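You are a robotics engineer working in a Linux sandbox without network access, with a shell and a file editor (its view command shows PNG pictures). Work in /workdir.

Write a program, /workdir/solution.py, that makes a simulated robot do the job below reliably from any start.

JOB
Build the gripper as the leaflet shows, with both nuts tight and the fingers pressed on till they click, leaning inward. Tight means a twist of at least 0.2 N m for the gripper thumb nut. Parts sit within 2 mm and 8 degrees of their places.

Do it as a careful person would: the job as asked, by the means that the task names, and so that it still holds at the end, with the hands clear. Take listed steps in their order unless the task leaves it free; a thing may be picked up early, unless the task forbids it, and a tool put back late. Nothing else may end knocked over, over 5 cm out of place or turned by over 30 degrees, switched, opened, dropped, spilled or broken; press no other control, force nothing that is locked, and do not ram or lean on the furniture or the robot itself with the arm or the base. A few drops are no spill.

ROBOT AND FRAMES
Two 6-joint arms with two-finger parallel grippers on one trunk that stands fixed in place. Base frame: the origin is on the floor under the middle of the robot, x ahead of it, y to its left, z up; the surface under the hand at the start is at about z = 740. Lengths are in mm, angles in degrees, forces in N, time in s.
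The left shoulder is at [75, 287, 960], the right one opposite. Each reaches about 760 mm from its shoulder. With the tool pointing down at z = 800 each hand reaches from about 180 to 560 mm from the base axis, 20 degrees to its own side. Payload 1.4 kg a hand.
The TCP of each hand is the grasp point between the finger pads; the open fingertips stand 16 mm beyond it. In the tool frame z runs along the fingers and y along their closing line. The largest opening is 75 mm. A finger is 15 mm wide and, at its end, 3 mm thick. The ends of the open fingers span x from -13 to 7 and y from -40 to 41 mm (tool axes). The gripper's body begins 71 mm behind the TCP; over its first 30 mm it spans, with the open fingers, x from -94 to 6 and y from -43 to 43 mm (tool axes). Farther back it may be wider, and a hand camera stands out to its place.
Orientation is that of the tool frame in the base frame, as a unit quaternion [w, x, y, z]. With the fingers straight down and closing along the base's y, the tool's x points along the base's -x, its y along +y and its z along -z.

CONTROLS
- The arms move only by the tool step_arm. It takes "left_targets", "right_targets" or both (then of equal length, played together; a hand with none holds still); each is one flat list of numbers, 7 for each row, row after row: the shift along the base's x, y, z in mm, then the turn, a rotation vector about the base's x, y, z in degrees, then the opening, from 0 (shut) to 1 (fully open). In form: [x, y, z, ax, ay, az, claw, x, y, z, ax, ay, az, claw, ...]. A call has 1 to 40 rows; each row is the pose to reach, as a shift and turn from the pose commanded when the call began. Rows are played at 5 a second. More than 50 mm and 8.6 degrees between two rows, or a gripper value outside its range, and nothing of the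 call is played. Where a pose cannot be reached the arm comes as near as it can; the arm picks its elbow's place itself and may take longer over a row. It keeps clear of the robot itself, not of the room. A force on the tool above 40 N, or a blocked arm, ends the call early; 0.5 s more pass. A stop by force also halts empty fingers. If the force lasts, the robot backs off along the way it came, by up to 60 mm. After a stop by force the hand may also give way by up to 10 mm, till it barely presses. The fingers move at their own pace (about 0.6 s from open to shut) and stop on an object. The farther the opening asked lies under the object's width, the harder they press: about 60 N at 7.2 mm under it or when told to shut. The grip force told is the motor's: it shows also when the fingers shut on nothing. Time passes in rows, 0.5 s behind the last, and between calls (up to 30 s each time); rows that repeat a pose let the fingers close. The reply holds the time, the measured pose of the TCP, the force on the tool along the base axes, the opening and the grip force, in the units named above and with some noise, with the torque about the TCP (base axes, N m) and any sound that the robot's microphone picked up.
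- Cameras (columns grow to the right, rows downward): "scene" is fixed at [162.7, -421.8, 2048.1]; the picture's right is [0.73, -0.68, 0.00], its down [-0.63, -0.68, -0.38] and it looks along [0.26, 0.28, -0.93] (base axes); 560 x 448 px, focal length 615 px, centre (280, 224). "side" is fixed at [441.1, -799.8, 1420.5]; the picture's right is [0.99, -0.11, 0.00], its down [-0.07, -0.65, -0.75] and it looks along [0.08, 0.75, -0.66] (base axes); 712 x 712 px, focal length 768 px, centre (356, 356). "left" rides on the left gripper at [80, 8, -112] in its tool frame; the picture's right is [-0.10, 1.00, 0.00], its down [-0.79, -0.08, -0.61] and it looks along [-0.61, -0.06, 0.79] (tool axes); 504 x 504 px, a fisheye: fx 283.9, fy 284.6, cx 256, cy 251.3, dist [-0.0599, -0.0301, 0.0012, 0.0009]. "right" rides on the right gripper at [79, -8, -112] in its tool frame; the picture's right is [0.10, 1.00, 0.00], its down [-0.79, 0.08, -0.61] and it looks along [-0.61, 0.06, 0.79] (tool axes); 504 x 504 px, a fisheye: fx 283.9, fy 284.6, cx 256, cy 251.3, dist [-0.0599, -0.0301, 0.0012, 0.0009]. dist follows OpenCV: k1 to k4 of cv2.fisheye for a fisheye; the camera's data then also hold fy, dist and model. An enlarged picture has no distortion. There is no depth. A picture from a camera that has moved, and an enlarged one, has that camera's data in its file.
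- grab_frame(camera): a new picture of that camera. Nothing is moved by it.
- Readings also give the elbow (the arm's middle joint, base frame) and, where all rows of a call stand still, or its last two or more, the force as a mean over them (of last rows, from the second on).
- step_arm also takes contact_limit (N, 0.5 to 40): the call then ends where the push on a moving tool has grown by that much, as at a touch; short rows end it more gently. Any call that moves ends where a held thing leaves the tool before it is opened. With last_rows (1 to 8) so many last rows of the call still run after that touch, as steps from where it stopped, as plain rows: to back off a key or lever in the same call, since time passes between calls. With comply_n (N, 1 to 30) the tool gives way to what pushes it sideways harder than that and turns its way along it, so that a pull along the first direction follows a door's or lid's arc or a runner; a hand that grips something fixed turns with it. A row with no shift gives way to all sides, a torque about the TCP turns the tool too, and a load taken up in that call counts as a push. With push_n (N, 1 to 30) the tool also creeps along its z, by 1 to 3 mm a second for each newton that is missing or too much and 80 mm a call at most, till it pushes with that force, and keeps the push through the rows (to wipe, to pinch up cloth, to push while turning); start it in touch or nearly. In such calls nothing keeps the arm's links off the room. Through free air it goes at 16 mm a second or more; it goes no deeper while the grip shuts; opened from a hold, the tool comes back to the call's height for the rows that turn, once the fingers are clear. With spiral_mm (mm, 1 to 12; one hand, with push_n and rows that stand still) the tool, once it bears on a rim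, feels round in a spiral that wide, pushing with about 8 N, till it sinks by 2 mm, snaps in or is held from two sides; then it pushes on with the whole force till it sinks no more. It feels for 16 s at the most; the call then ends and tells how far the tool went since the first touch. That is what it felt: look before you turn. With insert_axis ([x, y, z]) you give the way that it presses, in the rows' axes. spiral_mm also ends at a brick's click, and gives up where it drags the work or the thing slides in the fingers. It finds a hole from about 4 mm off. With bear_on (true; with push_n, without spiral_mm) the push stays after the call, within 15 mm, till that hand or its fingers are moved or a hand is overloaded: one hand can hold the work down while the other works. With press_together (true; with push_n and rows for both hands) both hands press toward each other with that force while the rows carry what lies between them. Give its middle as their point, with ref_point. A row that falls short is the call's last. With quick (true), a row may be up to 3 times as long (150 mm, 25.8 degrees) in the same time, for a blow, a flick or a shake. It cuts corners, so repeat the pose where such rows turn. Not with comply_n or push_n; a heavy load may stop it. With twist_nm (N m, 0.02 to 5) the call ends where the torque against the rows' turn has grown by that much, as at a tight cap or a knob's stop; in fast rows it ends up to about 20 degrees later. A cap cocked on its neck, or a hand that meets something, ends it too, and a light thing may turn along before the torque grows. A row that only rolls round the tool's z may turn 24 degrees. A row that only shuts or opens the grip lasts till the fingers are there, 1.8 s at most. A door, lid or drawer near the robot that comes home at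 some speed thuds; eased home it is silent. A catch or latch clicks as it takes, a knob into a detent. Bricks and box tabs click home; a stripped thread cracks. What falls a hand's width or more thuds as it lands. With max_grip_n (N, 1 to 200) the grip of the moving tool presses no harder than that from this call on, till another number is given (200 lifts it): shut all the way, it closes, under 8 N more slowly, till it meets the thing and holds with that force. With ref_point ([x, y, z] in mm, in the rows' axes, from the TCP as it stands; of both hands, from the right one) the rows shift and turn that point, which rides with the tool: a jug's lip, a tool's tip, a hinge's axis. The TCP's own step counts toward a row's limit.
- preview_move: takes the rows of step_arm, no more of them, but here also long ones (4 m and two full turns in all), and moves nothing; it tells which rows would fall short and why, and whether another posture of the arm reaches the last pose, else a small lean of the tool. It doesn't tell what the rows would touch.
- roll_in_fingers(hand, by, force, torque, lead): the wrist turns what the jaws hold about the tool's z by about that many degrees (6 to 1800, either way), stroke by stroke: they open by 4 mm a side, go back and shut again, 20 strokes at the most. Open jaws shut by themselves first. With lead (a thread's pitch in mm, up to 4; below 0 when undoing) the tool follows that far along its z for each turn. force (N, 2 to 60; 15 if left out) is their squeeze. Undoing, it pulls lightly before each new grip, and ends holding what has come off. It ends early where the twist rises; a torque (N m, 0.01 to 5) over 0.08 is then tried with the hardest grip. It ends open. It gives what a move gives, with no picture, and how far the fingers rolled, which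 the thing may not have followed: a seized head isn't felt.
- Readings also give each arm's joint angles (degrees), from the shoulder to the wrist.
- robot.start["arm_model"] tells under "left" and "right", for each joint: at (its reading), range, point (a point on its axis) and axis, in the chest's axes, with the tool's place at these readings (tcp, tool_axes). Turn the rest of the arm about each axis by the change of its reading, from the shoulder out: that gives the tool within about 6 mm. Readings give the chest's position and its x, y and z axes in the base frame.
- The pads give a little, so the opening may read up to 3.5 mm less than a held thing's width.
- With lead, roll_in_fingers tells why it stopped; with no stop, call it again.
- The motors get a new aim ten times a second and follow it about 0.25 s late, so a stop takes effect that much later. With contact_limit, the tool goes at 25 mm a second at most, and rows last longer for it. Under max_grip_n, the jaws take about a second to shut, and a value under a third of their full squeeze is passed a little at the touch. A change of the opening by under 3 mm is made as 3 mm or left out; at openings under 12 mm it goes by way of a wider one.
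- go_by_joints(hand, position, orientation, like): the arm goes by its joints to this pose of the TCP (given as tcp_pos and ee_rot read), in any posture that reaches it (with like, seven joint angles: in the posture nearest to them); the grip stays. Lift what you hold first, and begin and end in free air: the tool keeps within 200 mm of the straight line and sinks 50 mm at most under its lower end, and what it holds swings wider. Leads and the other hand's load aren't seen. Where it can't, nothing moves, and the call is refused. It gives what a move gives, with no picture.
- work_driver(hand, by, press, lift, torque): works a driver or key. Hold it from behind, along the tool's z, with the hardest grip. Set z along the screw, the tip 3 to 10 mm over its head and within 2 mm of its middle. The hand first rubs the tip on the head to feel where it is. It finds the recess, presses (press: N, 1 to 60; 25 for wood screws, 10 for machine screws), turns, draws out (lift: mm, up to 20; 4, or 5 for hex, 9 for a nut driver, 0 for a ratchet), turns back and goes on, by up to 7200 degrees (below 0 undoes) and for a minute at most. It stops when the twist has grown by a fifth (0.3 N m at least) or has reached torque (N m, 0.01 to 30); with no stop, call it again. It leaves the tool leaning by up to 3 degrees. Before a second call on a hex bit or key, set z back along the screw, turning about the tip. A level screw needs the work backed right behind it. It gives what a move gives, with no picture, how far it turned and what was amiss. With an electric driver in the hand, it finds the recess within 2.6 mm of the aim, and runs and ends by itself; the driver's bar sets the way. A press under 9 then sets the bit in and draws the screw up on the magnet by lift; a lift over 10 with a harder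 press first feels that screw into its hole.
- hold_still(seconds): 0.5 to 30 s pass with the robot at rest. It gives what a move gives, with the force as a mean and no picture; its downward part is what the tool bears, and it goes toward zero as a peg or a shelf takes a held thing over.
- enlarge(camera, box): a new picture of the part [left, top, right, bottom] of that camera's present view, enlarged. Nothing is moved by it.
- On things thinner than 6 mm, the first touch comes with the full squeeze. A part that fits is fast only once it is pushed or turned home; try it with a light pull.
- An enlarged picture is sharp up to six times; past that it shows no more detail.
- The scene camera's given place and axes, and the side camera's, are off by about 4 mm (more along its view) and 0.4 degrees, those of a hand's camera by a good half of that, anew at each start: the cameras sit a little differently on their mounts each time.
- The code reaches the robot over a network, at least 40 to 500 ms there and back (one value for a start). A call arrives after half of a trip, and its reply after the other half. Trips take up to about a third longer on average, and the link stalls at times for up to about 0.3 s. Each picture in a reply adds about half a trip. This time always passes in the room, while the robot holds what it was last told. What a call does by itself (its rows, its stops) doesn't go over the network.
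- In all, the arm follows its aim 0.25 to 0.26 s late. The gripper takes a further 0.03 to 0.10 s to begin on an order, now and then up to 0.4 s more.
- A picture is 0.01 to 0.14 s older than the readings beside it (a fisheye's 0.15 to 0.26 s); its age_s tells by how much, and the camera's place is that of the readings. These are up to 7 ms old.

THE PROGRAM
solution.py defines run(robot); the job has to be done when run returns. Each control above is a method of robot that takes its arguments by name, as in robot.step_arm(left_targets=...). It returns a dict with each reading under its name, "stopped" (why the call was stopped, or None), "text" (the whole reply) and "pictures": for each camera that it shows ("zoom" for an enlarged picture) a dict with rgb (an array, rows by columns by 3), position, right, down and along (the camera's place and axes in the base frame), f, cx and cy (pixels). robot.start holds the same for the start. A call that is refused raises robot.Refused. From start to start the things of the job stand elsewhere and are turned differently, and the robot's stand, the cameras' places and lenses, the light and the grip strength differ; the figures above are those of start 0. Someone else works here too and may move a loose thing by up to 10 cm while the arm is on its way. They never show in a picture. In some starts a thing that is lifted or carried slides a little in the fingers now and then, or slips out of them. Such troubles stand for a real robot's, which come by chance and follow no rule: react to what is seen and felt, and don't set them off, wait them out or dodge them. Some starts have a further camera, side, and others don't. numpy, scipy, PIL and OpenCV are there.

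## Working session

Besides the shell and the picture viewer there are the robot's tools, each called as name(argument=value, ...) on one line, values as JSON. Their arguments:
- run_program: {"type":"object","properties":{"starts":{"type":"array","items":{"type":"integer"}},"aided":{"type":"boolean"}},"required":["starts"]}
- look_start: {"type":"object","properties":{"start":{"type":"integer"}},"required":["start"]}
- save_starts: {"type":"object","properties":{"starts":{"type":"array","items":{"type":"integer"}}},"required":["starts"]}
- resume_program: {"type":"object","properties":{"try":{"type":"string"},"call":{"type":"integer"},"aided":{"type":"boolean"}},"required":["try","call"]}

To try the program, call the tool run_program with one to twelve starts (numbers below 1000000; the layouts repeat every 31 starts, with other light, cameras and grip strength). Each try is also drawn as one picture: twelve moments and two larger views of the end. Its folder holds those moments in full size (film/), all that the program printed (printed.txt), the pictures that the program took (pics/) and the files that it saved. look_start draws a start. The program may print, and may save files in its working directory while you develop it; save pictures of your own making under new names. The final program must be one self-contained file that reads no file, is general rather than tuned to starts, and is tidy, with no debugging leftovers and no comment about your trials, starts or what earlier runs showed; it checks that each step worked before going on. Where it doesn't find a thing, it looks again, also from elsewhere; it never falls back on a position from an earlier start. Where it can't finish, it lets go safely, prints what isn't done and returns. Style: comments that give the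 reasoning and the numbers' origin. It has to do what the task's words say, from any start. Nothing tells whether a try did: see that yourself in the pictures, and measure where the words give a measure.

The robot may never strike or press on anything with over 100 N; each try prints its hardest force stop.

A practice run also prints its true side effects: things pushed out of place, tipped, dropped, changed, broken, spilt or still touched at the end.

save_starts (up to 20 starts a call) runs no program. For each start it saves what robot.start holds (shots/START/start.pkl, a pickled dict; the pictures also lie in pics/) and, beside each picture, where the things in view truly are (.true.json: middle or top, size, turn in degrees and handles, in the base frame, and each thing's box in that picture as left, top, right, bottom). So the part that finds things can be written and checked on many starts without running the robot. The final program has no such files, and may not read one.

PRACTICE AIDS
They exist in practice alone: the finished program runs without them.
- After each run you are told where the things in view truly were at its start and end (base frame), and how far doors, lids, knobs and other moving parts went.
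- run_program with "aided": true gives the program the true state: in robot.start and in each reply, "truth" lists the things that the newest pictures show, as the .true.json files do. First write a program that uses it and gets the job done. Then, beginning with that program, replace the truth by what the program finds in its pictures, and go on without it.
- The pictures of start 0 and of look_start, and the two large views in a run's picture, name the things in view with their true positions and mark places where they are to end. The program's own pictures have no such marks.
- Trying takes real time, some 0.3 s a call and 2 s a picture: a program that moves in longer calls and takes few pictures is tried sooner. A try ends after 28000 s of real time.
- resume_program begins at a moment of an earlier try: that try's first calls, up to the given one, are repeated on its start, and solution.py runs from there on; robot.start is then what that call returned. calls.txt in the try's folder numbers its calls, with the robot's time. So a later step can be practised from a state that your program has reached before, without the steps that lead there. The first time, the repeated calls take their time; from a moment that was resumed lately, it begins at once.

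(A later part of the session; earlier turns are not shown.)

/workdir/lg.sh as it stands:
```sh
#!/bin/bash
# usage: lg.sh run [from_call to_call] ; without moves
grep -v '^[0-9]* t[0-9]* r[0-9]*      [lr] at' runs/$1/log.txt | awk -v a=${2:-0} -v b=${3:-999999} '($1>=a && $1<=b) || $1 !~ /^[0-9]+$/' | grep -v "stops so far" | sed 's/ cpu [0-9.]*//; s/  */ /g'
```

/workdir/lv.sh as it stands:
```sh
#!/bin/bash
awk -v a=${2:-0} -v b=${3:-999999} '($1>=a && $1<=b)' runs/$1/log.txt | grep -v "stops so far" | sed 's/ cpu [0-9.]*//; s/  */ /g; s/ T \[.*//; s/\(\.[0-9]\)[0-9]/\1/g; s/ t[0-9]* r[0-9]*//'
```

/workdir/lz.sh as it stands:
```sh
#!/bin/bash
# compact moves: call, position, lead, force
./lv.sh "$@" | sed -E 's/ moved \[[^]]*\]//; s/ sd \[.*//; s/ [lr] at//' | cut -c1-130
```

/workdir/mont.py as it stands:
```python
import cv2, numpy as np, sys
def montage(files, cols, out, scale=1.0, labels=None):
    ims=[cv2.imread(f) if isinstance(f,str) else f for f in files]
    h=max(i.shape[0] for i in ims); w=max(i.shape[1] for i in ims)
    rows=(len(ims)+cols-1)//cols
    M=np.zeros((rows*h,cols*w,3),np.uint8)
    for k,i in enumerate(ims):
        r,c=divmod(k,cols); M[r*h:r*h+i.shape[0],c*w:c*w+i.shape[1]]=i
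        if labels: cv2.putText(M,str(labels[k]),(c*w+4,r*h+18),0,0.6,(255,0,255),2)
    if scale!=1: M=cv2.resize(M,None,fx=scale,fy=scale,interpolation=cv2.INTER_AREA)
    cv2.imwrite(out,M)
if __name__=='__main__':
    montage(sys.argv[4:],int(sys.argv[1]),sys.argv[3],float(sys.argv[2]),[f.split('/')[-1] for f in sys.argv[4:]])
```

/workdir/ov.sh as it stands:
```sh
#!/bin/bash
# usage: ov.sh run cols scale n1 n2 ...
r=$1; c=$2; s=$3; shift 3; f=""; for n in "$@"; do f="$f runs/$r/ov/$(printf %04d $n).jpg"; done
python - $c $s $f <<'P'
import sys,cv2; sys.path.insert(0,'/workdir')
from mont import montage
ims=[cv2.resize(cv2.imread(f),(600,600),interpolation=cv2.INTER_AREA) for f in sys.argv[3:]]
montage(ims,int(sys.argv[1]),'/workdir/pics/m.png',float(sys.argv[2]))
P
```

```bash
cd /workdir; ./lg.sh 037_start1022 1290 1530 | cut -c1-200
```

```text
1290 t1503 r2541 NUT [-0.03 -0.11 -5.92] body [308.91 2.63] -93.76 24.50
1292 t1516 r2605 STOP stopped in row 32 (right hand): the torque grew by the amount asked; the commanded pose is now the measured one
1292 t1516 r2605 stroke True 2185.61 -0.04 [-1.70 -2.80 -1.60]
1292 t1516 r2605 CHECKPOINT 1292 stroke
1296 t1522 r2614 m309 body +9 q 0.62 n 174 d [-9.36 0.83 0.16 -0.02 0.03 -13.72] sd [0.25 0.23 0.23] sw -0.1%
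1296 t1522 r2614 m310 nut +0 q 0.74 n 87 d [0.16 -0.12 -0.81 0.06 0.04 -0.04] sd [0.22 0.11 0.39] sw -0.9%
1301 t1527 r2622 NUT [-0.06 -0.11 -6.60] body [299.72 3.51] -107.51 24.70
1302 t1528 r2627 more 2187.07 0.17 [-5.20 -8.90 -0.50]
1303 t1529 r2630 more 2190.55 0.18 [0.30 -0.10 0.40]
1304 t1530 r2633 more 2192.82 0.26 [-2.60 -6.10 0.00]
1305 t1530 r2637 more 2195.13 0.37 [-1.20 -2.70 1.20]
1306 t1531 r2641 more 2198.10 0.34 [-2.90 -6.70 0.00]
1307 t1532 r2644 more 2201.13 0.36 [-2.90 -7.10 0.60]
1308 t1533 r2648 more 2203.53 0.45 [-1.70 -5.40 0.40]
1309 t1534 r2652 more 2207.28 0.50 [-4.80 -9.70 0.50]
1316 t1539 r2664 m311 body +9 q 0.59 n 251 d [-4.47 2.97 1.25 0.15 -0.13 -4.75] sd [0.24 0.23 0.25] sw -0.1%
1316 t1539 r2664 m312 nut +0 q 0.72 n 86 d [0.13 0.10 0.77 0.04 0.03 -0.03] sd [0.20 0.14 0.44] sw -0.9%
1316 t1539 r2664 NUT END [-0.06 -0.11 -6.10] 2207.28 body [295.04 5.39] -112.33
1316 t1539 r2664 CHECKPOINT 1316 step 11 finger 1
1316 t1539 r2671 PLAN finger right cost 20.11 width 6.00 goal None tilt 39.97 50.00
1317 t1547 r2677 way 0
1319 t1552 r2683 m313 finger +0 q 0.66 n 217 d [-0.32 0.62 1.83 0.24 -0.08 0.37] sd [0.24 0.40 0.25] sw 1.2%
1322 t1554 r2686 m314 finger +0 q 0.63 n 185 d [-0.16 -0.47 -0.69 -0.02 0.10 0.03] sd [0.18 0.28 0.17] sw 1.1%
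1325 t1556 r2689 m315 finger +0 q 0.69 n 148 d [0.62 -0.33 -0.24 0.04 -0.00 -0.03] sd [0.16 0.25 0.14] sw 1.0%
1336 t1565 r2702 m316 finger +0 held q 0.60 n 74 d [0.11 0.11 0.56 0.39 -0.17 0.14] sd [0.21 0.34 0.16] sw 0.3%
1336 t1565 r2702 way 0
1338 t1574 r2717 m317 finger +0 held q 0.62 n 74 d [-0.05 0.02 -0.01 -0.16 0.02 0.02] sd [0.08 0.11 0.28] sw 0.6%
1357 t1590 r2738 m318 finger +0 q 0.62 n 215 d [-0.38 -0.70 -0.64 -0.03 0.65 -0.61] sd [0.13 0.19 0.68] sw 0.4%
1357 t1590 r2738 PLAN finger right cost 0.12 width 20.00 goal 0 tilt 0.03 0.60
1357 t1590 r2738 way 0
1359 t1596 r2744 m319 finger +0 q 0.66 n 227 d [-2.72 -0.08 -0.39 -0.03 0.21 0.03] sd [0.20 0.13 0.45] sw 1.0%
1364 t1599 r2748 m320 finger +0 q 0.67 n 235 d [-0.41 0.07 -0.12 0.02 0.10 0.04] sd [0.18 0.11 0.30] sw 1.0%
1370 t1603 r2753 m321 finger +0 q 0.71 n 223 d [-0.61 0.19 -0.34 -0.03 0.15 -0.03] sd [0.16 0.11 0.22] sw 1.1%
1384 t1615 r2765 m322 finger +0 held q 0.63 n 227 d [-0.60 0.06 -0.62 -0.64 -1.35 -0.37] sd [0.22 0.11 0.32] sw 2.1%
1384 t1615 r2765 CHECKPOINT 1384 held finger
1384 t1615 r2765 way 0
1386 t1622 r2774 m323 body +10 q 0.65 n 220 d [-0.30 -0.28 -0.23 -0.05 -0.10 -0.11] sd [0.18 0.18 0.23] sw -0.1%
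1386 t1622 r2774 m324 slider +0 q 0.68 n 113 d [-0.04 -0.08 -0.10 -0.04 0.03 -0.02] sd [0.18 0.16 0.32] sw -0.2%
1386 t1622 r2774 m325 slider +0 q 0.72 n 109 d [-0.27 0.19 0.06 -0.02 -0.05 0.08] sd [0.20 0.20 0.35] sw -0.6%
1387 t1622 r2776 m326 finger +0 held q 0.65 n 212 d [0.02 -0.05 -0.03 0.13 -0.18 -0.24] sd [0.09 0.15 0.23] sw 2.0%
1392 t1626 r2783 m327 finger +0 held q 0.67 n 211 d [0.02 -0.02 -0.01 0.09 -0.01 -0.05] sd [0.07 0.13 0.20] sw 1.9%
1392 t1626 r2783 m328 body +10 q 0.67 n 119 d [0.31 -0.19 -0.41 -0.10 -0.01 -0.03] sd [0.20 0.21 0.21] sw -0.1%
1392 t1626 r2783 m329 slider +0 q 0.61 n 84 d [0.21 0.26 0.07 0.07 -0.03 0.01] sd [0.13 0.17 0.29] sw -0.2%
1396 t1630 r2790 m330 finger +0 held q 0.66 n 210 d [0.02 -0.00 -0.01 -0.03 -0.06 -0.09] sd [0.06 0.11 0.17] sw 1.9%
1396 t1630 r2790 m331 body +10 q 0.66 n 111 d [0.24 0.30 -0.29 -0.02 -0.01 0.05] sd [0.17 0.19 0.19] sw -0.1%
1396 t1630 r2790 m332 slider +0 q 0.61 n 75 d [0.40 0.44 0.09 -0.02 0.12 -0.01] sd [0.12 0.16 0.26] sw -0.3%
1409 t1640 r2819 m333 finger +0 held q 0.66 n 217 d [0.06 0.12 -0.32 -0.30 -0.23 -0.22] sd [0.09 0.18 0.31] sw 1.9%
1409 t1640 r2819 m334 body +10 q 0.68 n 120 d [-0.45 -0.56 -0.62 -0.17 0.07 0.08] sd [0.20 0.21 0.19] sw -0.1%
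1409 t1640 r2820 m335 slider +0 q 0.64 n 80 d [-0.10 -0.12 0.01 -0.05 0.05 0.02] sd [0.13 0.16 0.26] sw -0.3%
1409 t1640 r2820 touched finger [1.62 2.11 13.79 0.45 -0.84 -0.15]
1410 t1649 r2859 wiggled finger -0.04 [1.34 -0.01 13.98]
1427 t1662 r2893 m336 finger +0 held q 0.68 n 215 d [-0.03 -0.09 0.21 0.22 -0.02 -0.07] sd [0.09 0.19 0.31] sw 1.9%
1427 t1662 r2893 m337 body +10 q 0.68 n 109 d [0.07 -0.31 -0.41 -0.12 0.05 -0.16] sd [0.20 0.22 0.20] sw -0.1%
1427 t1662 r2893 m338 slider +0 q 0.64 n 70 d [-0.08 -0.25 0.01 -0.08 0.08 0.01] sd [0.13 0.16 0.26] sw -0.3%
1427 t1662 r2893 touched finger [1.31 0.55 14.11 0.23 -0.29 0.01]
1428 t1672 r2930 wiggled finger 0.25 [1.17 -0.18 13.95]
1440 t1681 r2959 m339 finger +0 held q 0.69 n 210 d [-0.05 -0.18 0.43 0.28 0.22 0.12] sd [0.09 0.18 0.32] sw 1.9%
1440 t1681 r2959 m340 body +10 q 0.71 n 109 d [-0.13 -0.49 -0.42 -0.12 0.05 -0.02] sd [0.20 0.22 0.21] sw -0.1%
1440 t1681 r2960 m341 slider +0 q 0.69 n 71 d [-0.04 -0.12 0.01 -0.09 0.06 0.02] sd [0.13 0.16 0.26] sw -0.3%
1440 t1681 r2960 touched finger [0.41 1.38 14.48 -0.22 0.32 0.04]
1441 t1690 r2999 wiggled finger -0.21 [-1.57 1.04 14.74]
1456 t1702 r3030 m342 finger +0 held q 0.67 n 211 d [0.00 -0.04 0.05 0.06 0.17 0.10] sd [0.10 0.18 0.32] sw 1.9%
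1456 t1702 r3031 m343 body +10 q 0.67 n 116 d [-0.76 0.04 -0.36 -0.07 0.07 0.11] sd [0.20 0.22 0.20] sw -0.1%
1456 t1702 r3031 m344 slider +0 q 0.63 n 66 d [-0.23 -0.29 -0.01 -0.04 -0.00 0.02] sd [0.13 0.16 0.26] sw -0.3%
1456 t1702 r3031 touched finger [2.32 0.26 14.47 -0.67 0.37 -0.80]
1457 t1711 r3065 wiggled finger -0.20 [2.82 -1.69 14.82]
1473 t1724 r3099 m345 finger +0 held q 0.69 n 210 d [0.03 0.02 -0.10 -0.06 0.26 0.08] sd [0.09 0.18 0.32] sw 1.9%
1473 t1724 r3099 m346 body +10 q 0.68 n 107 d [0.25 -0.54 -0.47 -0.13 0.02 -0.05] sd [0.20 0.22 0.21] sw -0.1%
1473 t1724 r3100 m347 slider +0 q 0.64 n 76 d [-0.06 -0.33 0.03 -0.10 -0.00 0.04] sd [0.12 0.16 0.26] sw -0.4%
1473 t1724 r3100 touched finger [-0.41 2.99 14.30 -0.84 1.39 0.60]
1474 t1733 r3137 wiggled finger -0.16 [-0.05 0.81 14.65]
1490 t1745 r3168 m348 finger +0 held q 0.67 n 210 d [0.02 -0.03 0.07 0.06 0.01 0.02] sd [0.10 0.18 0.32] sw 1.9%
1490 t1745 r3168 m349 body +10 q 0.63 n 113 d [-0.46 -0.43 -0.47 -0.11 0.07 0.02] sd [0.21 0.22 0.21] sw -0.1%
1490 t1745 r3169 m350 slider +0 q 0.68 n 72 d [-0.12 -0.52 -0.04 -0.06 0.05 0.04] sd [0.12 0.16 0.26] sw -0.4%
1490 t1745 r3169 touched finger [1.80 1.13 14.27 -0.96 0.77 -0.77]
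1491 t1755 r3198 wiggled finger -0.19 [1.69 -0.31 14.57]
1495 t1758 r3202 way 0
1497 t1761 r3206 m351 body +10 q 0.64 n 206 d [0.61 0.44 0.75 0.22 -0.20 -0.12] sd [0.17 0.17 0.22] sw -0.1%
1497 t1761 r3207 m352 slider +0 q 0.67 n 113 d [-0.43 -0.92 -0.25 -0.04 0.03 -0.00] sd [0.16 0.16 0.27] sw -0.3%
1497 t1761 r3207 m353 slider +0 q 0.68 n 113 d [-0.13 0.31 0.29 0.01 -0.02 0.06] sd [0.19 0.19 0.34] sw -0.6%
1498 t1761 r3208 m354 finger +0 held q 0.69 n 215 d [-0.01 -0.01 0.02 -0.07 -0.12 -0.11] sd [0.08 0.13 0.23] sw 1.9%
1503 t1766 r3213 m355 finger +0 held q 0.68 n 211 d [-0.01 -0.01 0.01 -0.04 -0.04 0.03] sd [0.07 0.12 0.20] sw 1.9%
1503 t1766 r3214 m356 body +10 q 0.69 n 129 d [0.27 -0.86 -0.47 -0.11 0.08 -0.14] sd [0.19 0.20 0.20] sw -0.1%
1503 t1766 r3214 m357 slider +0 q 0.65 n 110 d [-0.07 -0.39 -0.08 -0.01 -0.02 -0.01] sd [0.12 0.16 0.26] sw -0.3%
1509 t1770 r3219 m358 finger +0 held q 0.67 n 211 d [-0.01 -0.05 0.08 0.06 -0.00 0.01] sd [0.06 0.11 0.17] sw 1.9%
1509 t1770 r3219 m359 body +10 q 0.70 n 117 d [-0.33 -0.35 -0.29 -0.09 0.04 0.02] sd [0.17 0.19 0.19] sw -0.1%
1509 t1770 r3219 m360 slider +0 q 0.66 n 74 d [-0.06 0.02 0.03 -0.03 0.02 0.03] sd [0.12 0.15 0.24] sw -0.3%
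1522 t1780 r3242 m361 finger +0 held q 0.67 n 211 d [-0.02 -0.07 0.12 0.06 -0.07 0.02] sd [0.09 0.18 0.31] sw 1.9%
1522 t1780 r3242 m362 body +10 q 0.67 n 110 d [-0.40 0.85 -0.24 0.04 0.04 0.07] sd [0.20 0.21 0.19] sw -0.1%
1522 t1780 r3243 m363 slider +0 q 0.65 n 63 d [-0.04 0.34 0.05 -0.02 -0.01 0.02] sd [0.13 0.16 0.24] sw -0.3%
1522 t1780 r3243 touched finger [0.96 0.13 14.18 0.36 -0.56 -0.23]
1523 t1790 r3267 wiggled finger 0.06 [0.89 -1.74 14.33]
```

```bash
cd /workdir; ./ov.sh 037_start1022 4 0.75 321 322 326 327 329 333 335 341 ; ./lg.sh 037_start1022 1730 1830 | cut -c1-200
```

```text
1732 t2047 r3745 TROUBLE the finger doesn't go in
1732 t2047 r3745 CHECKPOINT 1732 trouble
1733 t2048 r3746 way 0
1759 t2075 r3771 patch light 727.00 [340.35 -188.58 744.00]
1760 t2075 r3772 hyp finger 0.81 0.61 199 [332.52 -193.19 739.52] [0.01 0.00 1.00] -152.25 0.30 0 1.06
1760 t2075 r3772 hyp finger 0.80 0.37 172 [339.92 -189.62 739.95] [0.01 -0.02 1.00] 28.24 0.30 0 0.82
1760 t2075 r3772 hyp finger 0.79 0.36 221 [333.61 -190.78 740.10] [-0.00 0.02 1.00] 120.00 0.30 0 0.80
1760 t2075 r3772 hyp finger 0.78 0.38 220 [334.72 -192.77 739.90] [-0.03 -0.02 1.00] -62.65 0.30 0 0.82
1760 t2075 r3773 hyp finger 0.72 0.41 176 [339.88 -189.74 739.94] [0.01 -0.02 1.00] 28.03 0.30 0 0.82
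1760 t2075 r3773 hyp finger 0.65 0.26 233 [325.47 -197.57 750.28] [0.00 -1.00 -0.00] -64.49 0.30 0 0.58
1760 t2075 r3773 hyp finger 0.64 0.24 214 [324.75 -196.45 750.14] [0.01 1.00 -0.00] 122.34 0.30 0 0.56
1760 t2075 r3773 hyp finger 0.64 0.24 192 [353.83 -183.61 750.07] [0.00 1.00 -0.00] -64.62 0.30 0 0.56
1760 t2075 r3773 hyp finger 0.64 0.22 201 [353.62 -183.48 749.80] [-0.00 -1.00 0.01] 116.30 0.30 0 0.53
1760 t2075 r3773 hyp finger 0.62 0.27 182 [322.87 -198.20 749.08] [0.99 -0.00 0.17] -150.80 0.30 0 0.57
1760 t2075 r3773 hyp finger 0.59 0.27 278 [328.35 -195.17 756.60] [-0.93 -0.00 -0.36] -151.92 0.30 0 0.56
1760 t2075 r3773 hyp finger 0.59 0.30 204 [353.99 -181.60 755.00] [-0.94 -0.00 -0.33] 27.74 0.30 0 0.59
1760 t2075 r3773 hyp finger 0.57 0.28 240 [357.52 -179.39 749.79] [0.99 -0.00 0.16] 30.02 0.30 0 0.56
1760 t2075 r3773 patch light 160.00 [429.64 -104.84 744.00]
1760 t2075 r3773 patch light 117.00 [424.91 -173.39 744.00]
1760 t2075 r3773 patch light 71.00 [261.90 16.90 744.00]
1760 t2075 r3773 patch light 70.00 [345.94 163.53 744.00]
1760 t2075 r3773 m407 finger +0 q 0.62 n 199 d [-0.04 -0.01 0.05 -0.09 0.12 0.11] sd [0.17 0.14 0.54] sw 1.5%
1760 t2075 r3773 FOUND finger 1.06 [332.82 -192.96 740.00] [0.00 0.00 1.00] -152.14
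1760 t2075 r3773 way 0
1762 t2081 r3776 m408 tray +0 q 0.70 n 451 d [-0.02 -0.03 0.07 0.02 0.05 -0.00] sd [0.20 0.10 0.59] sw 0.2%
1763 t2081 r3777 m409 tray +0 q 0.72 n 452 d [0.01 -0.01 0.01 -0.02 0.01 -0.01] sd [0.21 0.18 0.63] sw 0.5%
1764 t2081 r3778 m410 body +10 q 0.60 n 268 d [0.93 -0.59 0.30 -0.05 -0.13 -0.08] sd [0.17 0.17 0.85] sw -0.1%
1765 t2081 r3778 m411 finger +0 q 0.60 n 316 d [-0.02 -0.01 0.00 0.00 -0.01 0.00] sd [0.75 0.49 2.47] sw 0.7%
1766 t2081 r3779 m412 finger +0 q 0.66 n 289 d [0.91 -0.11 0.20 0.01 0.02 -0.06] sd [0.53 0.78 3.05] sw 1.1%
1767 t2081 r3779 m413 tip +0 q 0.85 n 68 d [-0.02 -0.03 0.02 -0.01 0.01 0.07] sd [1.60 0.88 4.72] sw -0.9%
1768 t2081 r3780 m414 tip +0 q 0.85 n 68 d [-0.01 0.02 -0.06 0.02 0.02 0.01] sd [1.27 1.07 3.85] sw 0.7%
1768 t2081 r3784 PLAN finger right cost 0.08 width 20.00 goal 0 tilt 0.03 0.41
1768 t2081 r3784 way 0
1770 t2091 r3789 m415 finger +0 q 0.66 n 229 d [0.24 -0.47 -0.04 -0.06 0.01 -0.18] sd [0.15 0.13 0.31] sw 1.2%
1775 t2095 r3791 m416 finger +0 q 0.68 n 227 d [-0.23 -0.01 -0.04 -0.04 0.06 -0.12] sd [0.15 0.12 0.24] sw 1.2%
1782 t2100 r3795 m417 finger +0 q 0.72 n 225 d [-0.54 -0.34 -0.23 -0.08 0.10 -0.08] sd [0.14 0.12 0.20] sw 1.2%
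1794 t2110 r3803 m418 finger +0 held q 0.68 n 225 d [0.20 0.10 0.13 0.17 0.07 -0.25] sd [0.19 0.14 0.31] sw 0.6%
1794 t2110 r3803 CHECKPOINT 1794 held finger
1794 t2110 r3803 way 0
1796 t2115 r3807 m419 body +10 q 0.61 n 216 d [0.23 -0.09 0.16 0.11 -0.05 -0.12] sd [0.17 0.17 0.22] sw -0.1%
1796 t2115 r3807 m420 slider +0 q 0.67 n 88 d [-1.18 -2.55 -0.12 -0.01 0.02 -0.01] sd [0.17 0.21 0.25] sw -0.4%
1796 t2115 r3807 m421 slider +0 q 0.68 n 121 d [1.53 4.25 0.02 -0.00 -0.02 0.03] sd [0.21 0.28 0.33] sw -0.6%
1797 t2115 r3808 m422 finger +0 held q 0.70 n 225 d [0.01 0.01 0.01 0.09 -0.11 -0.05] sd [0.09 0.15 0.22] sw 0.5%
1802 t2120 r3812 m423 finger +0 held q 0.68 n 223 d [0.03 -0.00 0.00 0.06 0.01 -0.01] sd [0.07 0.13 0.19] sw 0.4%
1802 t2120 r3812 m424 body +10 q 0.68 n 137 d [0.45 0.06 0.20 0.05 -0.04 -0.06] sd [0.19 0.20 0.20] sw -0.1%
1802 t2120 r3812 m425 slider +0 q 0.72 n 72 d [-0.02 -0.11 0.06 -0.07 0.06 0.01] sd [0.12 0.16 0.23] sw -0.4%
1807 t2124 r3816 m426 finger +0 held q 0.69 n 215 d [0.02 -0.01 -0.00 0.06 0.00 -0.01] sd [0.06 0.11 0.17] sw 0.4%
1807 t2124 r3816 m427 body +10 q 0.69 n 130 d [0.26 -0.04 0.01 0.02 -0.02 -0.04] sd [0.17 0.18 0.18] sw -0.1%
1807 t2124 r3816 m428 slider +0 q 0.75 n 44 d [-0.07 -0.25 -0.04 0.00 0.02 0.01] sd [0.12 0.16 0.21] sw -0.4%
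1825 t2138 r3842 m429 finger +0 held q 0.70 n 227 d [0.06 0.09 -0.22 -0.17 -0.13 -0.02] sd [0.09 0.18 0.30] sw 0.4%
1825 t2138 r3842 m430 body +10 q 0.68 n 91 d [-0.49 0.32 -0.16 0.02 -0.01 0.07] sd [0.20 0.21 0.19] sw -0.1%
1825 t2138 r3842 m431 slider +0 q 0.00 n 0 NONE d [0.00 0.00 0.00 0.00 0.00 0.00] sd [0.24 0.39 0.23] sw -0.4%
1825 t2138 r3842 touched finger [0.59 1.00 0.16 0.12 -0.58 -0.17]
1827 t2140 r3848 press 5.60 [-0.71 -1.04 -0.60 -0.11 0.03 -0.09] 19.20
1828 t2141 r3850 press 7.10 [-0.65 -0.88 -0.79 -0.09 0.01 -0.09] 19.20
1829 t2142 r3852 press 10.10 [-0.53 -0.52 -1.15 -0.04 -0.06 -0.06] 19.20
1830 t2143 r3855 press 11.50 [-0.46 -0.41 -1.23 -0.02 -0.07 -0.06] 19.20
```

View /workdir/pics/m.png

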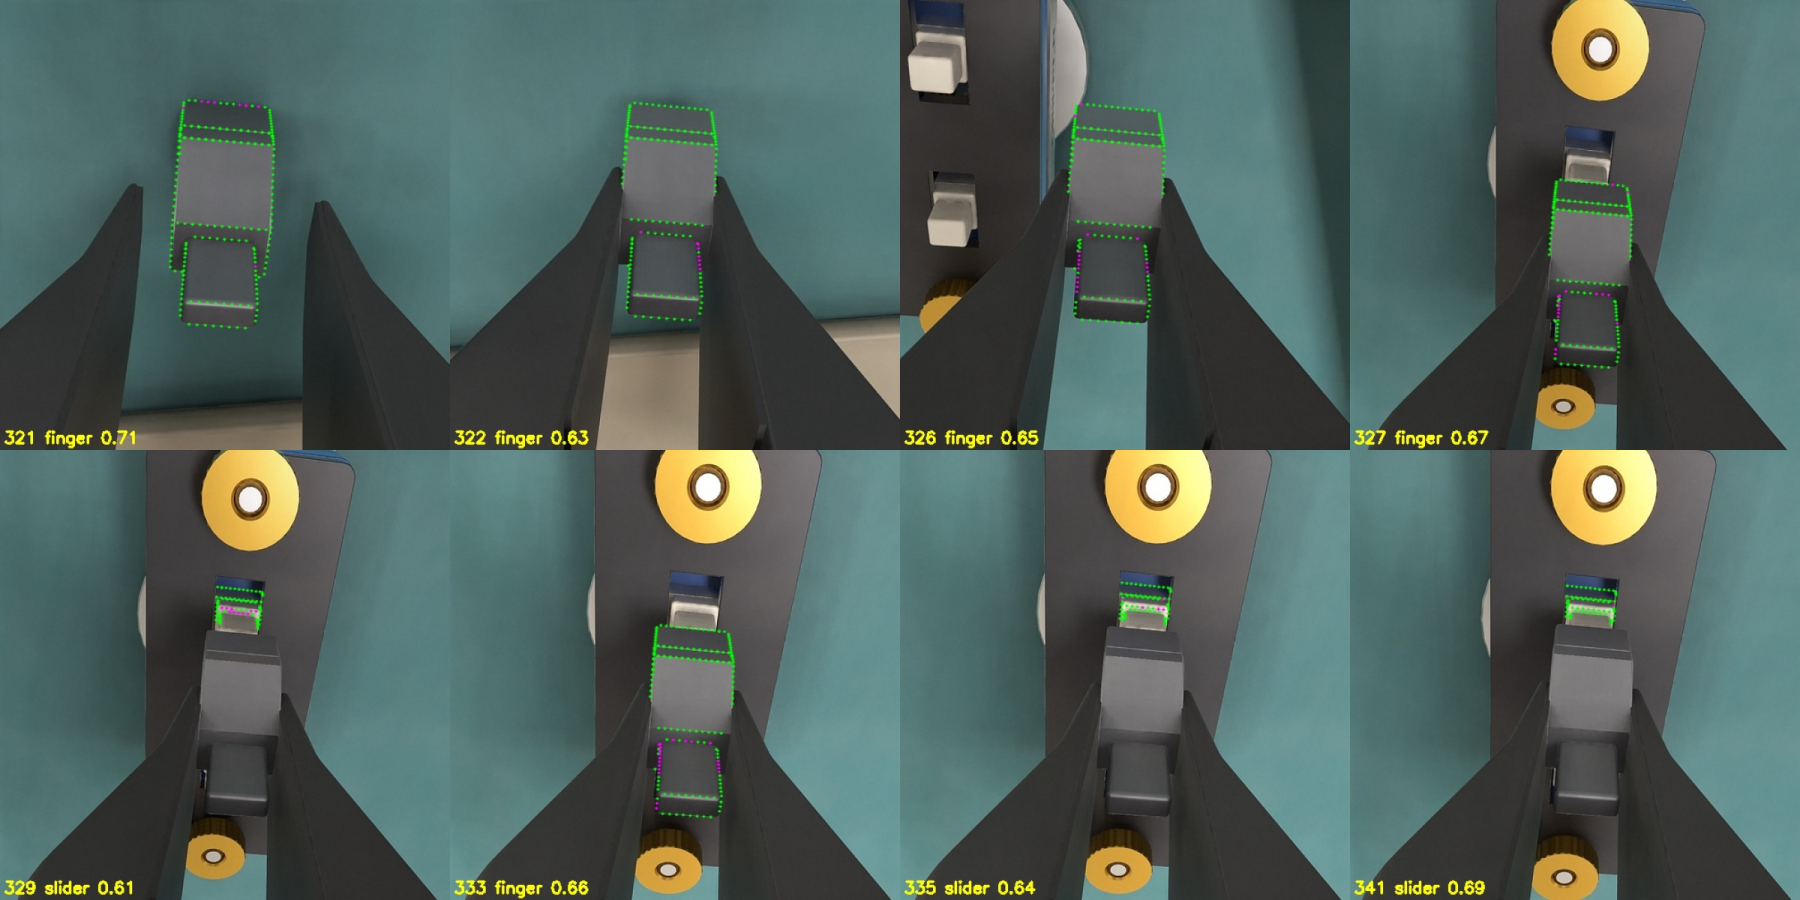

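```bash
cd /workdir; python - <<'E'
import cv2,numpy as np
from mont import montage
ims=[]
for n in (324,327,329,352,355,357,420,423,425):
    im=cv2.imread('runs/037_start1022/ov/%04d.jpg'%n); print(im.shape)
    h=im.shape[0]
    if n in(324,352,420): c=im
    else: c=im[int(.2*h):int(.55*h),int(.35*h):int(.7*h)]
    c=cv2.resize(c,(600,600),interpolation=cv2.INTER_CUBIC); cv2.putText(c,str(n),(5,30),0,1,(0,255,255),2); ims.append(c)
montage(ims,3,'pics/m.png',0.9)
E
```

```text
(504, 504, 3)
(504, 504, 3)
(504, 504, 3)
(504, 504, 3)
(504, 504, 3)
(504, 504, 3)
(504, 504, 3)
(504, 504, 3)
(504, 504, 3)
```

View /workdir/pics/m.png

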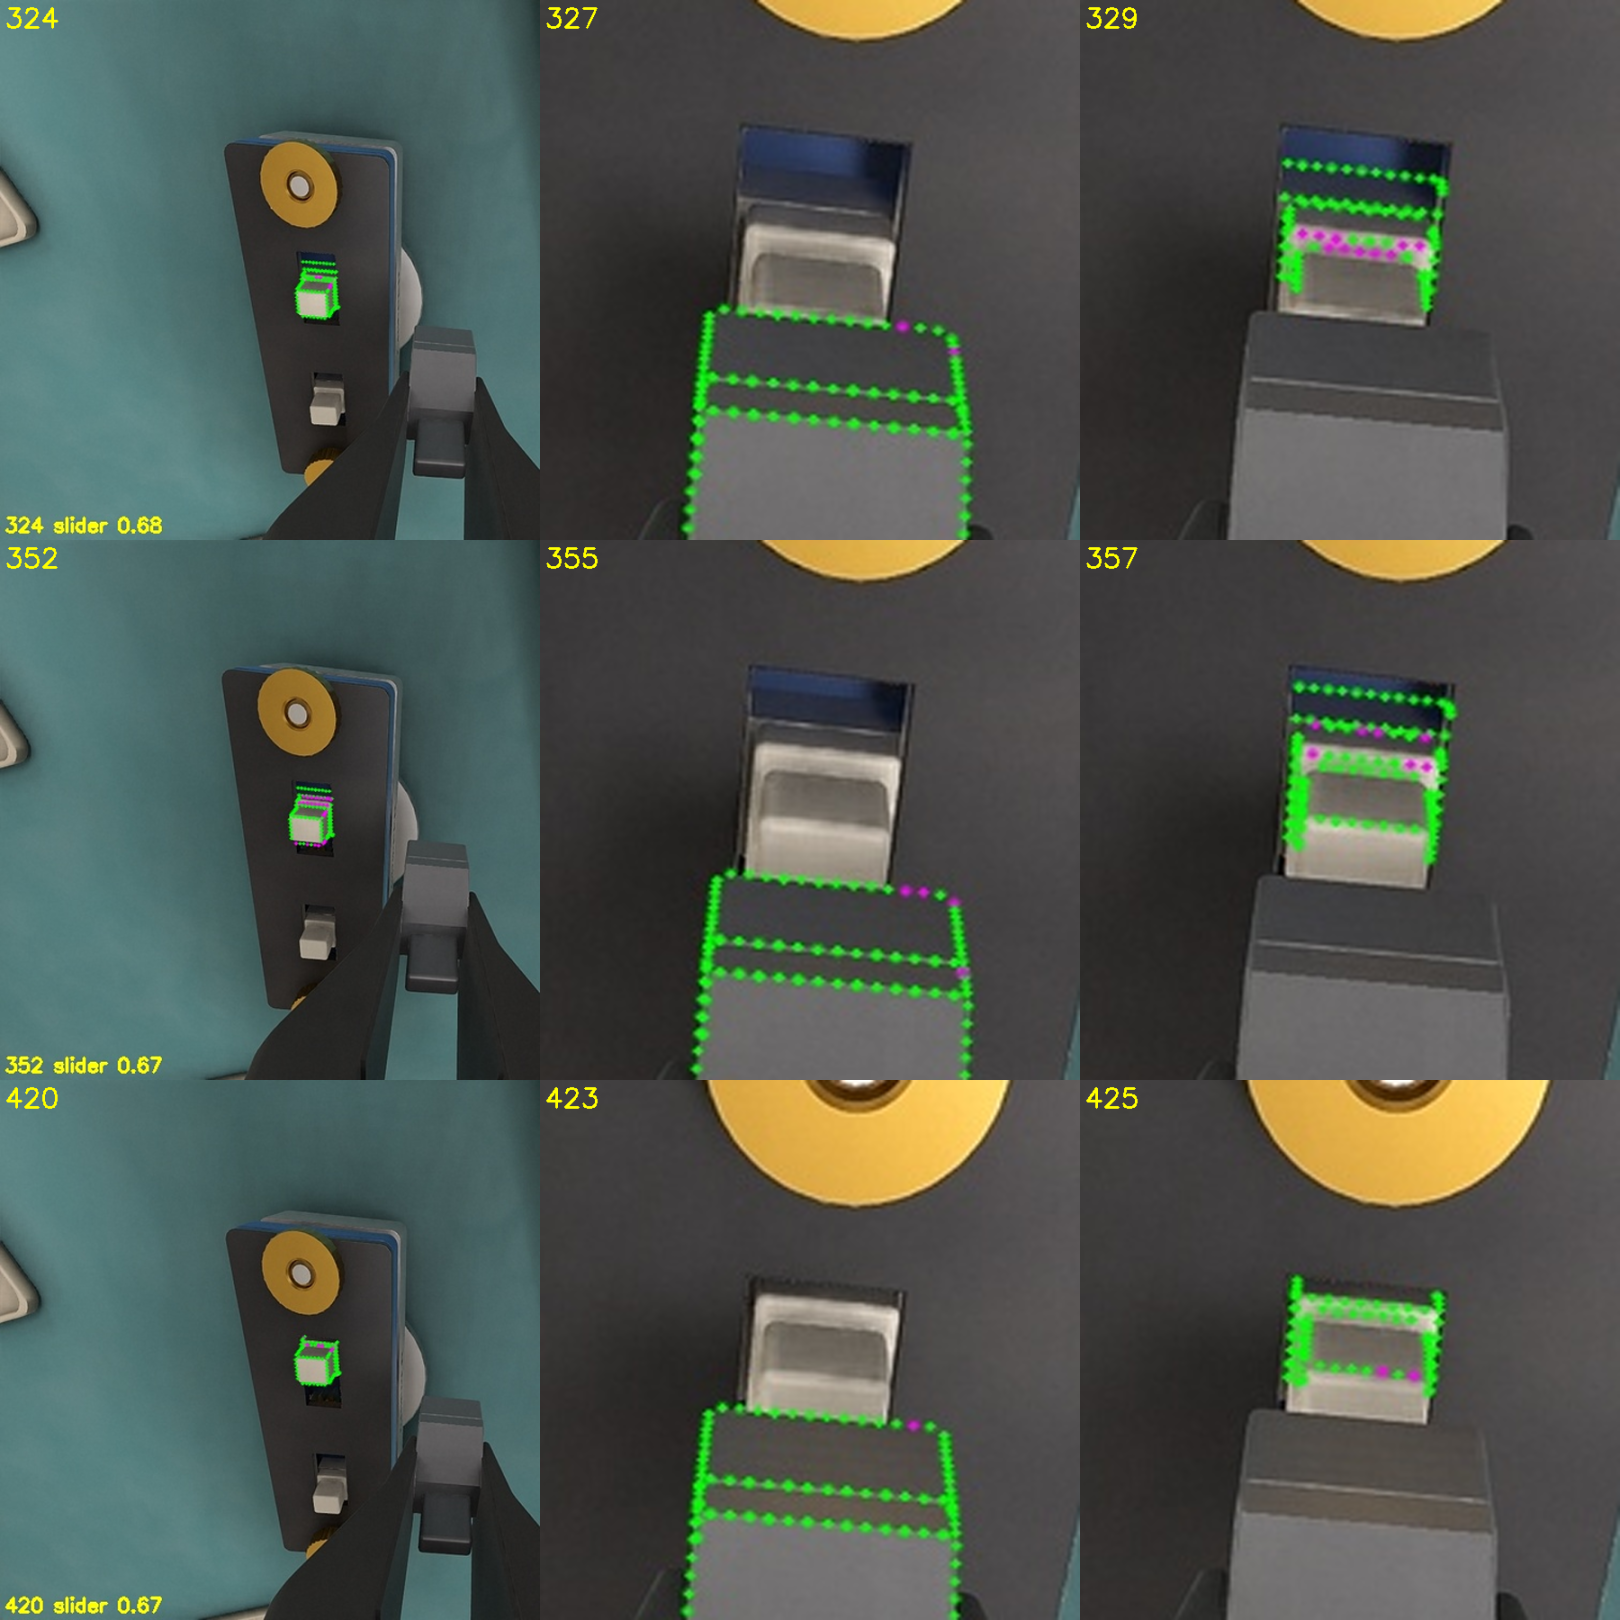

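```bash
cd /workdir; ./lz.sh 037_start1022 1396 1475 | cut -c1-210
```

```text
1396 m330 finger +0 held q 0.6 n 210 d [0.0 -0.0 -0.0 -0.0 -0.0 -0.0]
1396 m331 body +10 q 0.6 n 111 d [0.2 0.3 -0.2 -0.0 -0.0 0.0]
1396 m332 slider +0 q 0.6 n 75 d [0.4 0.4 0.0 -0.0 0.1 -0.0]
1397 [285.9 -15.7 866.5] aim+ [-1.5 -1.7 0.0] lead [0.3 -1.5 -1.7] p 0.0 w 19.2 F [-1.1 -0.7 -1.0]
1398 [286.2 -15.5 866.9] aim+ [1.9 4.7 8.0] lead [2.4 2.4 5.6] p 0.0 w 19.2 F [1.9 2.3 -1.3]
1399 [286.6 -14.9 866.9] aim+ [0.0 1.2 0.1] lead [1.6 2.9 5.7] p 0.0 w 19.2 F [1.9 2.7 -0.1]
1400 [286.7 -15.0 866.9] aim+ [-0.3 0.8 -0.0] lead [1.9 3.3 5.7] p 0.0 w 19.2 F [0.1 -0.6 -1.7]
1401 [287.1 -13.7 866.2] aim+ [-1.4 -1.0 -9.8] lead [-0.3 1.5 -3.2] p 0.1 w 19.2 F [1.0 1.8 0.1]
1402 [287.4 -14.1 865.8] aim+ [-0.4 -0.1 -1.6] lead [-0.0 1.0 -4.1] p 0.0 w 19.2 F [-0.7 -1.8 1.1]
1403 [287.4 -14.0 865.7] aim+ [-0.6 0.0 -1.6] lead [-0.4 0.8 -5.6] p 0.1 w 19.2 F [-0.8 -1.8 2.0]
1404 [286.8 -13.5 865.5] aim+ [-0.6 -0.0 -1.6] lead [-0.5 0.4 -7.1] p 1.4 w 19.2 F [-1.4 -1.9 2.6]
1405 [286.9 -13.4 865.4] aim+ [-0.2 -0.2 -1.6] lead [-0.8 0.0 -8.6] p 2.8 w 19.2 F [-0.3 -1.7 3.7]
1406 [286.8 -13.4 865.3] aim+ [-0.2 -0.2 -1.6] lead [-1.0 -0.1 -10.1] p 4.0 w 19.2 F [-0.7 -0.6 4.0]
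1407 [286.6 -13.7 865.2] aim+ [-0.1 -0.1 -1.5] lead [-0.7 0.0 -11.5] p 5.3 w 19.2 F [-3.5 -5.4 3.2]
1408 [286.7 -13.6 865.0] aim+ [-0.0 -0.0 -1.5] lead [-1.0 -0.2 -12.8] p 6.5 w 19.2 F [-1.7 -2.1 5.7]
1409 m333 finger +0 held q 0.6 n 217 d [0.0 0.1 -0.3 -0.3 -0.2 -0.2]
1409 m334 body +10 q 0.6 n 120 d [-0.4 -0.5 -0.6 -0.1 0.0 0.0]
1409 m335 slider +0 q 0.6 n 80 d [-0.1 -0.1 0.0 -0.0 0.0 0.0]
1409 touched finger [1.6 2.1 13.7 0.4 -0.8 -0.1]
1410 [287.4 -13.8 865.5] aim+ [0.0 -0.0 -0.0] lead [-1.6 0.5 -12.9] p 7.4 w 19.2 F [2.7 4.6 7.0]
1410 wiggled finger -0.0 [1.3 -0.0 13.9]
1411 [287.2 -14.5 866.6] aim+ [3.5 2.8 18.6] lead [1.3 4.4 4.3] p 0.0 w 19.2 F [0.5 0.6 -2.3]
1412 [287.1 -14.1 867.1] aim+ [-1.6 -1.7 3.5] lead [0.1 2.0 7.0] p 0.0 w 19.2 F [3.5 4.2 -1.1]
1413 [287.4 -14.0 869.2] aim+ [-0.7 -0.3 2.8] lead [-0.4 1.4 7.4] p 0.0 w 19.2 F [0.5 0.1 -1.7]
1414 [286.7 -14.2 868.2] aim+ [-1.8 -1.6 -9.6] lead [-1.3 0.0 -0.4] p 0.0 w 19.2 F [1.4 1.2 0.7]
1415 [286.5 -14.2 868.1] aim+ [-0.3 -0.0 -0.6] lead [-1.3 -0.0 -1.1] p 0.0 w 19.2 F [1.4 1.0 1.3]
1416 [285.4 -14.6 868.1] aim+ [-0.2 -0.0 -0.7] lead [-0.1 0.5 -1.8] p 0.6 w 19.2 F [-4.0 -7.1 -0.8]
1417 [284.7 -13.7 867.8] aim+ [2.2 1.4 -0.7] lead [0.7 2.3 -2.0] p 1.2 w 19.2 F [0.3 0.5 0.1]
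1418 [284.7 -13.9 867.8] aim+ [1.7 -0.7 0.0] lead [2.2 1.9 -2.0] p 0.8 w 19.2 F [-1.7 0.1 -0.2]
1419 [286.2 -15.4 867.7] aim+ [1.6 -0.4 0.0] lead [2.2 2.9 -1.9] p 0.8 w 19.2 F [-1.9 -1.9 -1.1]
1420 [286.3 -15.5 866.9] aim+ [-0.9 1.2 -1.7] lead [1.9 3.7 -2.5] p 0.7 w 19.2 F [-3.2 -4.6 -0.2]
1421 [286.8 -15.2 866.0] aim+ [-0.0 0.7 -1.5] lead [1.7 3.3 -3.4] p 0.0 w 19.2 F [-0.1 -0.4 0.4]
1422 [286.6 -15.1 865.9] aim+ [-0.3 0.6 -1.5] lead [1.0 4.2 -4.7] p 0.2 w 19.2 F [-2.8 -3.1 0.0]
1423 [286.9 -15.1 865.7] aim+ [-0.2 0.6 -1.5] lead [1.0 4.6 -6.2] p 1.3 w 19.2 F [-2.9 -4.2 1.2]
1424 [286.9 -15.0 865.5] aim+ [-0.3 0.5 -1.5] lead [0.5 5.1 -7.5] p 2.6 w 19.2 F [-1.9 -3.7 2.3]
1425 [287.0 -15.0 865.5] aim+ [-0.3 0.5 -1.5] lead [0.5 5.2 -9.1] p 3.7 w 19.2 F [-2.5 -3.4 2.4]
1426 [287.0 -15.0 865.5] aim+ [-0.2 0.3 -1.5] lead [0.2 5.6 -10.6] p 5.2 w 19.2 F [-1.9 -2.2 3.0]
1427 m336 finger +0 held q 0.6 n 215 d [-0.0 -0.0 0.2 0.2 -0.0 -0.0]
1427 m337 body +10 q 0.6 n 109 d [0.0 -0.3 -0.4 -0.1 0.0 -0.1]
1427 m338 slider +0 q 0.6 n 70 d [-0.0 -0.2 0.0 -0.0 0.0 0.0]
1427 touched finger [1.3 0.5 14.1 0.2 -0.2 0.0]
1428 [287.8 -13.7 865.2] aim+ [0.0 -0.0 0.0] lead [0.1 4.4 -10.1] p 6.5 w 19.2 F [3.0 3.8 6.9]
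1428 wiggled finger 0.2 [1.1 -0.1 13.9]
1429 [287.3 -14.0 866.2] aim+ [1.8 -1.0 15.8] lead [2.3 3.6 4.3] p 0.0 w 19.2 F [1.5 1.6 0.6]
1430 [287.1 -14.2 866.7] aim+ [-1.4 -1.9 4.0] lead [1.1 1.9 7.8] p 0.0 w 19.2 F [2.3 3.0 -0.6]
1431 [287.3 -13.1 870.3] aim+ [-0.4 -0.1 3.3] lead [-0.0 0.9 6.9] p 0.0 w 19.2 F [2.9 3.5 -0.9]
1432 [286.5 -13.6 869.8] aim+ [-1.5 -2.0 -10.7] lead [-0.7 -0.4 -2.6] p 0.0 w 19.2 F [-3.2 -5.4 -0.6]
1433 [286.8 -13.9 866.2] aim+ [1.1 1.3 -2.4] lead [0.4 0.3 -1.1] p 0.1 w 19.2 F [2.0 2.9 1.1]
1434 [286.8 -13.9 866.0] aim+ [0.4 -0.3 -1.5] lead [1.0 -0.0 -2.5] p 0.0 w 19.2 F [1.7 1.9 2.0]
1435 [286.3 -13.5 865.7] aim+ [-0.0 0.0 -1.5] lead [0.3 0.4 -3.7] p 1.2 w 19.2 F [1.2 1.9 2.6]
1436 [286.2 -13.8 865.6] aim+ [0.3 -0.2 -1.5] lead [0.9 0.5 -5.1] p 1.9 w 19.2 F [-2.1 -2.5 1.5]
1437 [286.3 -13.7 865.5] aim+ [0.3 -0.0 -1.5] lead [1.2 0.2 -6.5] p 3.1 w 19.2 F [-1.7 -2.0 1.4]
1438 [286.2 -13.6 865.4] aim+ [0.2 -0.1 -1.5] lead [0.9 0.4 -8.0] p 4.3 w 19.2 F [-3.5 -2.6 2.9]
1439 [286.2 -13.6 865.3] aim+ [0.2 -0.1 -1.5] lead [1.2 0.3 -9.5] p 5.7 w 19.2 F [-1.5 -0.6 4.4]
1440 m339 finger +0 held q 0.6 n 210 d [-0.0 -0.1 0.4 0.2 0.2 0.1]
1440 m340 body +10 q 0.7 n 109 d [-0.1 -0.4 -0.4 -0.1 0.0 -0.0]
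1440 m341 slider +0 q 0.6 n 71 d [-0.0 -0.1 0.0 -0.0 0.0 0.0]
1440 touched finger [0.4 1.3 14.4 -0.2 0.3 0.0]
1441 [285.9 -12.5 865.6] aim+ [0.0 0.0 0.0] lead [1.6 -0.0 -9.5] p 7.1 w 19.2 F [5.1 6.6 5.4]
1441 wiggled finger -0.2 [-1.5 1.0 14.7]
1442 [285.7 -13.1 866.4] aim+ [0.2 3.4 15.2] lead [2.0 3.9 4.3] p 0.0 w 19.2 F [1.3 1.0 -2.2]
1443 [286.5 -13.5 866.7] aim+ [1.0 -3.3 3.8] lead [1.9 1.0 7.6] p 0.0 w 19.2 F [2.4 3.7 -0.7]
1444 [287.0 -13.2 869.2] aim+ [0.2 -0.6 3.2] lead [2.3 -0.3 8.0] p 0.0 w 19.2 F [5.9 6.3 -0.8]
1445 [286.4 -13.8 868.2] aim+ [-1.0 -2.0 -9.8] lead [1.7 -1.2 -0.1] p 0.0 w 19.2 F [0.0 -1.0 1.2]
1446 [286.6 -13.6 868.1] aim+ [1.4 1.2 -0.9] lead [2.8 -0.3 -1.1] p 0.0 w 19.2 F [1.2 2.3 0.4]
1447 [287.4 -14.2 868.0] aim+ [0.3 -0.4 -0.6] lead [1.9 0.1 -1.4] p 0.6 w 19.2 F [-3.6 -3.4 -0.5]
1448 [288.0 -14.6 867.5] aim+ [-1.1 0.7 -1.5] lead [2.3 -0.3 -2.3] p 0.6 w 19.2 F [1.4 0.4 0.7]
1449 [288.2 -14.1 867.4] aim+ [-0.5 0.3 -1.5] lead [1.0 -0.2 -3.8] p 0.7 w 19.2 F [0.4 0.1 1.2]
1450 [288.8 -15.3 866.0] aim+ [-0.7 -0.0 -1.6] lead [0.3 0.7 -3.7] p 2.0 w 19.2 F [-2.0 -3.7 1.4]
1451 [288.5 -15.2 865.7] aim+ [-1.5 1.1 -1.6] lead [-0.9 1.8 -5.1] p 0.1 w 19.2 F [-2.2 -4.0 0.4]
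1452 [288.3 -14.7 865.6] aim+ [-0.9 0.7 -1.5] lead [-1.8 1.7 -6.7] p 1.3 w 19.2 F [-2.0 -4.0 2.4]
1453 [288.0 -14.4 865.6] aim+ [-0.8 0.4 -1.5] lead [-2.2 1.8 -8.3] p 2.8 w 19.2 F [-1.6 -3.5 3.4]
1454 [287.9 -14.4 865.4] aim+ [-0.4 0.2 -1.5] lead [-2.5 2.0 -9.6] p 4.3 w 19.2 F [-0.3 -3.9 4.1]
1455 [287.9 -14.3 865.3] aim+ [-0.3 0.1 -1.5] lead [-2.9 2.0 -11.1] p 5.3 w 19.2 F [-1.3 -2.4 4.6]
1456 m342 finger +0 held q 0.6 n 211 d [0.0 -0.0 0.0 0.0 0.1 0.1]
1456 m343 body +10 q 0.6 n 116 d [-0.7 0.0 -0.3 -0.0 0.0 0.1]
1456 m344 slider +0 q 0.6 n 66 d [-0.2 -0.2 -0.0 -0.0 -0.0 0.0]
1456 touched finger [2.3 0.2 14.4 -0.6 0.3 -0.8]
1457 [289.5 -14.5 865.4] aim+ [-0.0 0.0 0.0] lead [-4.1 2.3 -11.0] p 6.6 w 19.2 F [3.9 4.2 6.9]
1457 wiggled finger -0.2 [2.8 -1.6 14.8]
1458 [289.6 -15.5 866.1] aim+ [6.0 0.9 16.7] lead [1.5 4.5 4.5] p 0.0 w 19.2 F [-1.0 -0.7 -0.4]
1459 [289.2 -14.8 866.9] aim+ [-2.9 -0.8 3.9] lead [-0.9 2.8 7.3] p 0.0 w 19.2 F [2.1 3.7 0.9]
1460 [288.1 -13.4 870.2] aim+ [-1.8 0.4 2.8] lead [-1.3 1.5 6.5] p 0.0 w 19.2 F [3.0 3.2 -0.2]
1461 [286.4 -14.8 868.4] aim+ [-2.0 -1.6 -10.7] lead [-1.4 1.8 -1.6] p 0.0 w 19.2 F [-3.7 -5.2 0.1]
1462 [286.4 -14.6 868.1] aim+ [1.0 2.1 -1.2] lead [-0.5 3.7 -2.4] p 0.0 w 19.2 F [-3.6 -4.5 -2.1]
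1463 [286.7 -14.3 868.0] aim+ [0.0 0.5 -0.7] lead [-0.7 3.6 -2.9] p 0.0 w 19.2 F [-1.6 -3.5 -0.8]
1464 [286.6 -14.2 868.0] aim+ [-0.1 0.3 -0.7] lead [-0.7 3.9 -3.6] p 0.3 w 19.2 F [-2.0 -2.9 0.9]
1465 [286.7 -14.0 867.7] aim+ [-0.0 0.3 -0.8] lead [-0.9 3.9 -4.0] p 1.1 w 19.2 F [-1.4 -2.5 -0.4]
1466 [286.0 -12.2 866.8] aim+ [-0.1 0.1 -1.5] lead [-0.5 2.6 -4.6] p 0.9 w 19.2 F [-2.9 -4.8 0.1]
1467 [286.1 -12.1 866.2] aim+ [1.5 -1.6 -1.6] lead [0.4 1.1 -5.7] p 0.6 w 19.2 F [0.2 -0.3 2.7]
1468 [285.8 -12.5 865.9] aim+ [0.3 -0.9 -1.6] lead [0.7 1.1 -7.0] p 1.0 w 19.2 F [-5.3 -6.6 0.9]
1469 [285.8 -12.1 865.8] aim+ [0.5 -0.7 -1.5] lead [0.5 0.1 -8.5] p 2.0 w 19.2 F [-1.8 -1.9 3.2]
1470 [286.3 -12.4 865.7] aim+ [0.4 -0.9 -1.6] lead [2.0 -1.5 -10.0] p 3.2 w 19.2 F [-3.5 -4.1 3.5]
1471 [286.3 -12.1 865.6] aim+ [0.1 -0.5 -1.6] lead [1.2 -1.7 -11.6] p 4.5 w 19.2 F [0.1 0.6 3.1]
1472 [286.0 -12.0 865.3] aim+ [0.0 -0.4 -1.5] lead [0.7 -1.5 -12.9] p 5.9 w 19.2 F [-0.4 -0.9 4.4]
1473 m345 finger +0 held q 0.6 n 210 d [0.0 0.0 -0.1 -0.0 0.2 0.0]
1473 m346 body +10 q 0.6 n 107 d [0.2 -0.5 -0.4 -0.1 0.0 -0.0]
1473 m347 slider +0 q 0.6 n 76 d [-0.0 -0.3 0.0 -0.1 -0.0 0.0]
1473 touched finger [-0.4 2.9 14.3 -0.8 1.3 0.6]
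1474 [287.4 -12.1 865.3] aim+ [-0.0 -0.0 -0.0] lead [0.3 -1.9 -12.7] p 7.0 w 19.2 F [3.4 8.1 7.6]
1474 wiggled finger -0.1 [-0.0 0.8 14.6]
1475 [286.8 -13.0 866.1] aim+ [1.5 5.2 18.4] lead [3.0 3.8 4.3] p 0.0 w 19.2 F [-0.3 -2.0 -2.3]
```

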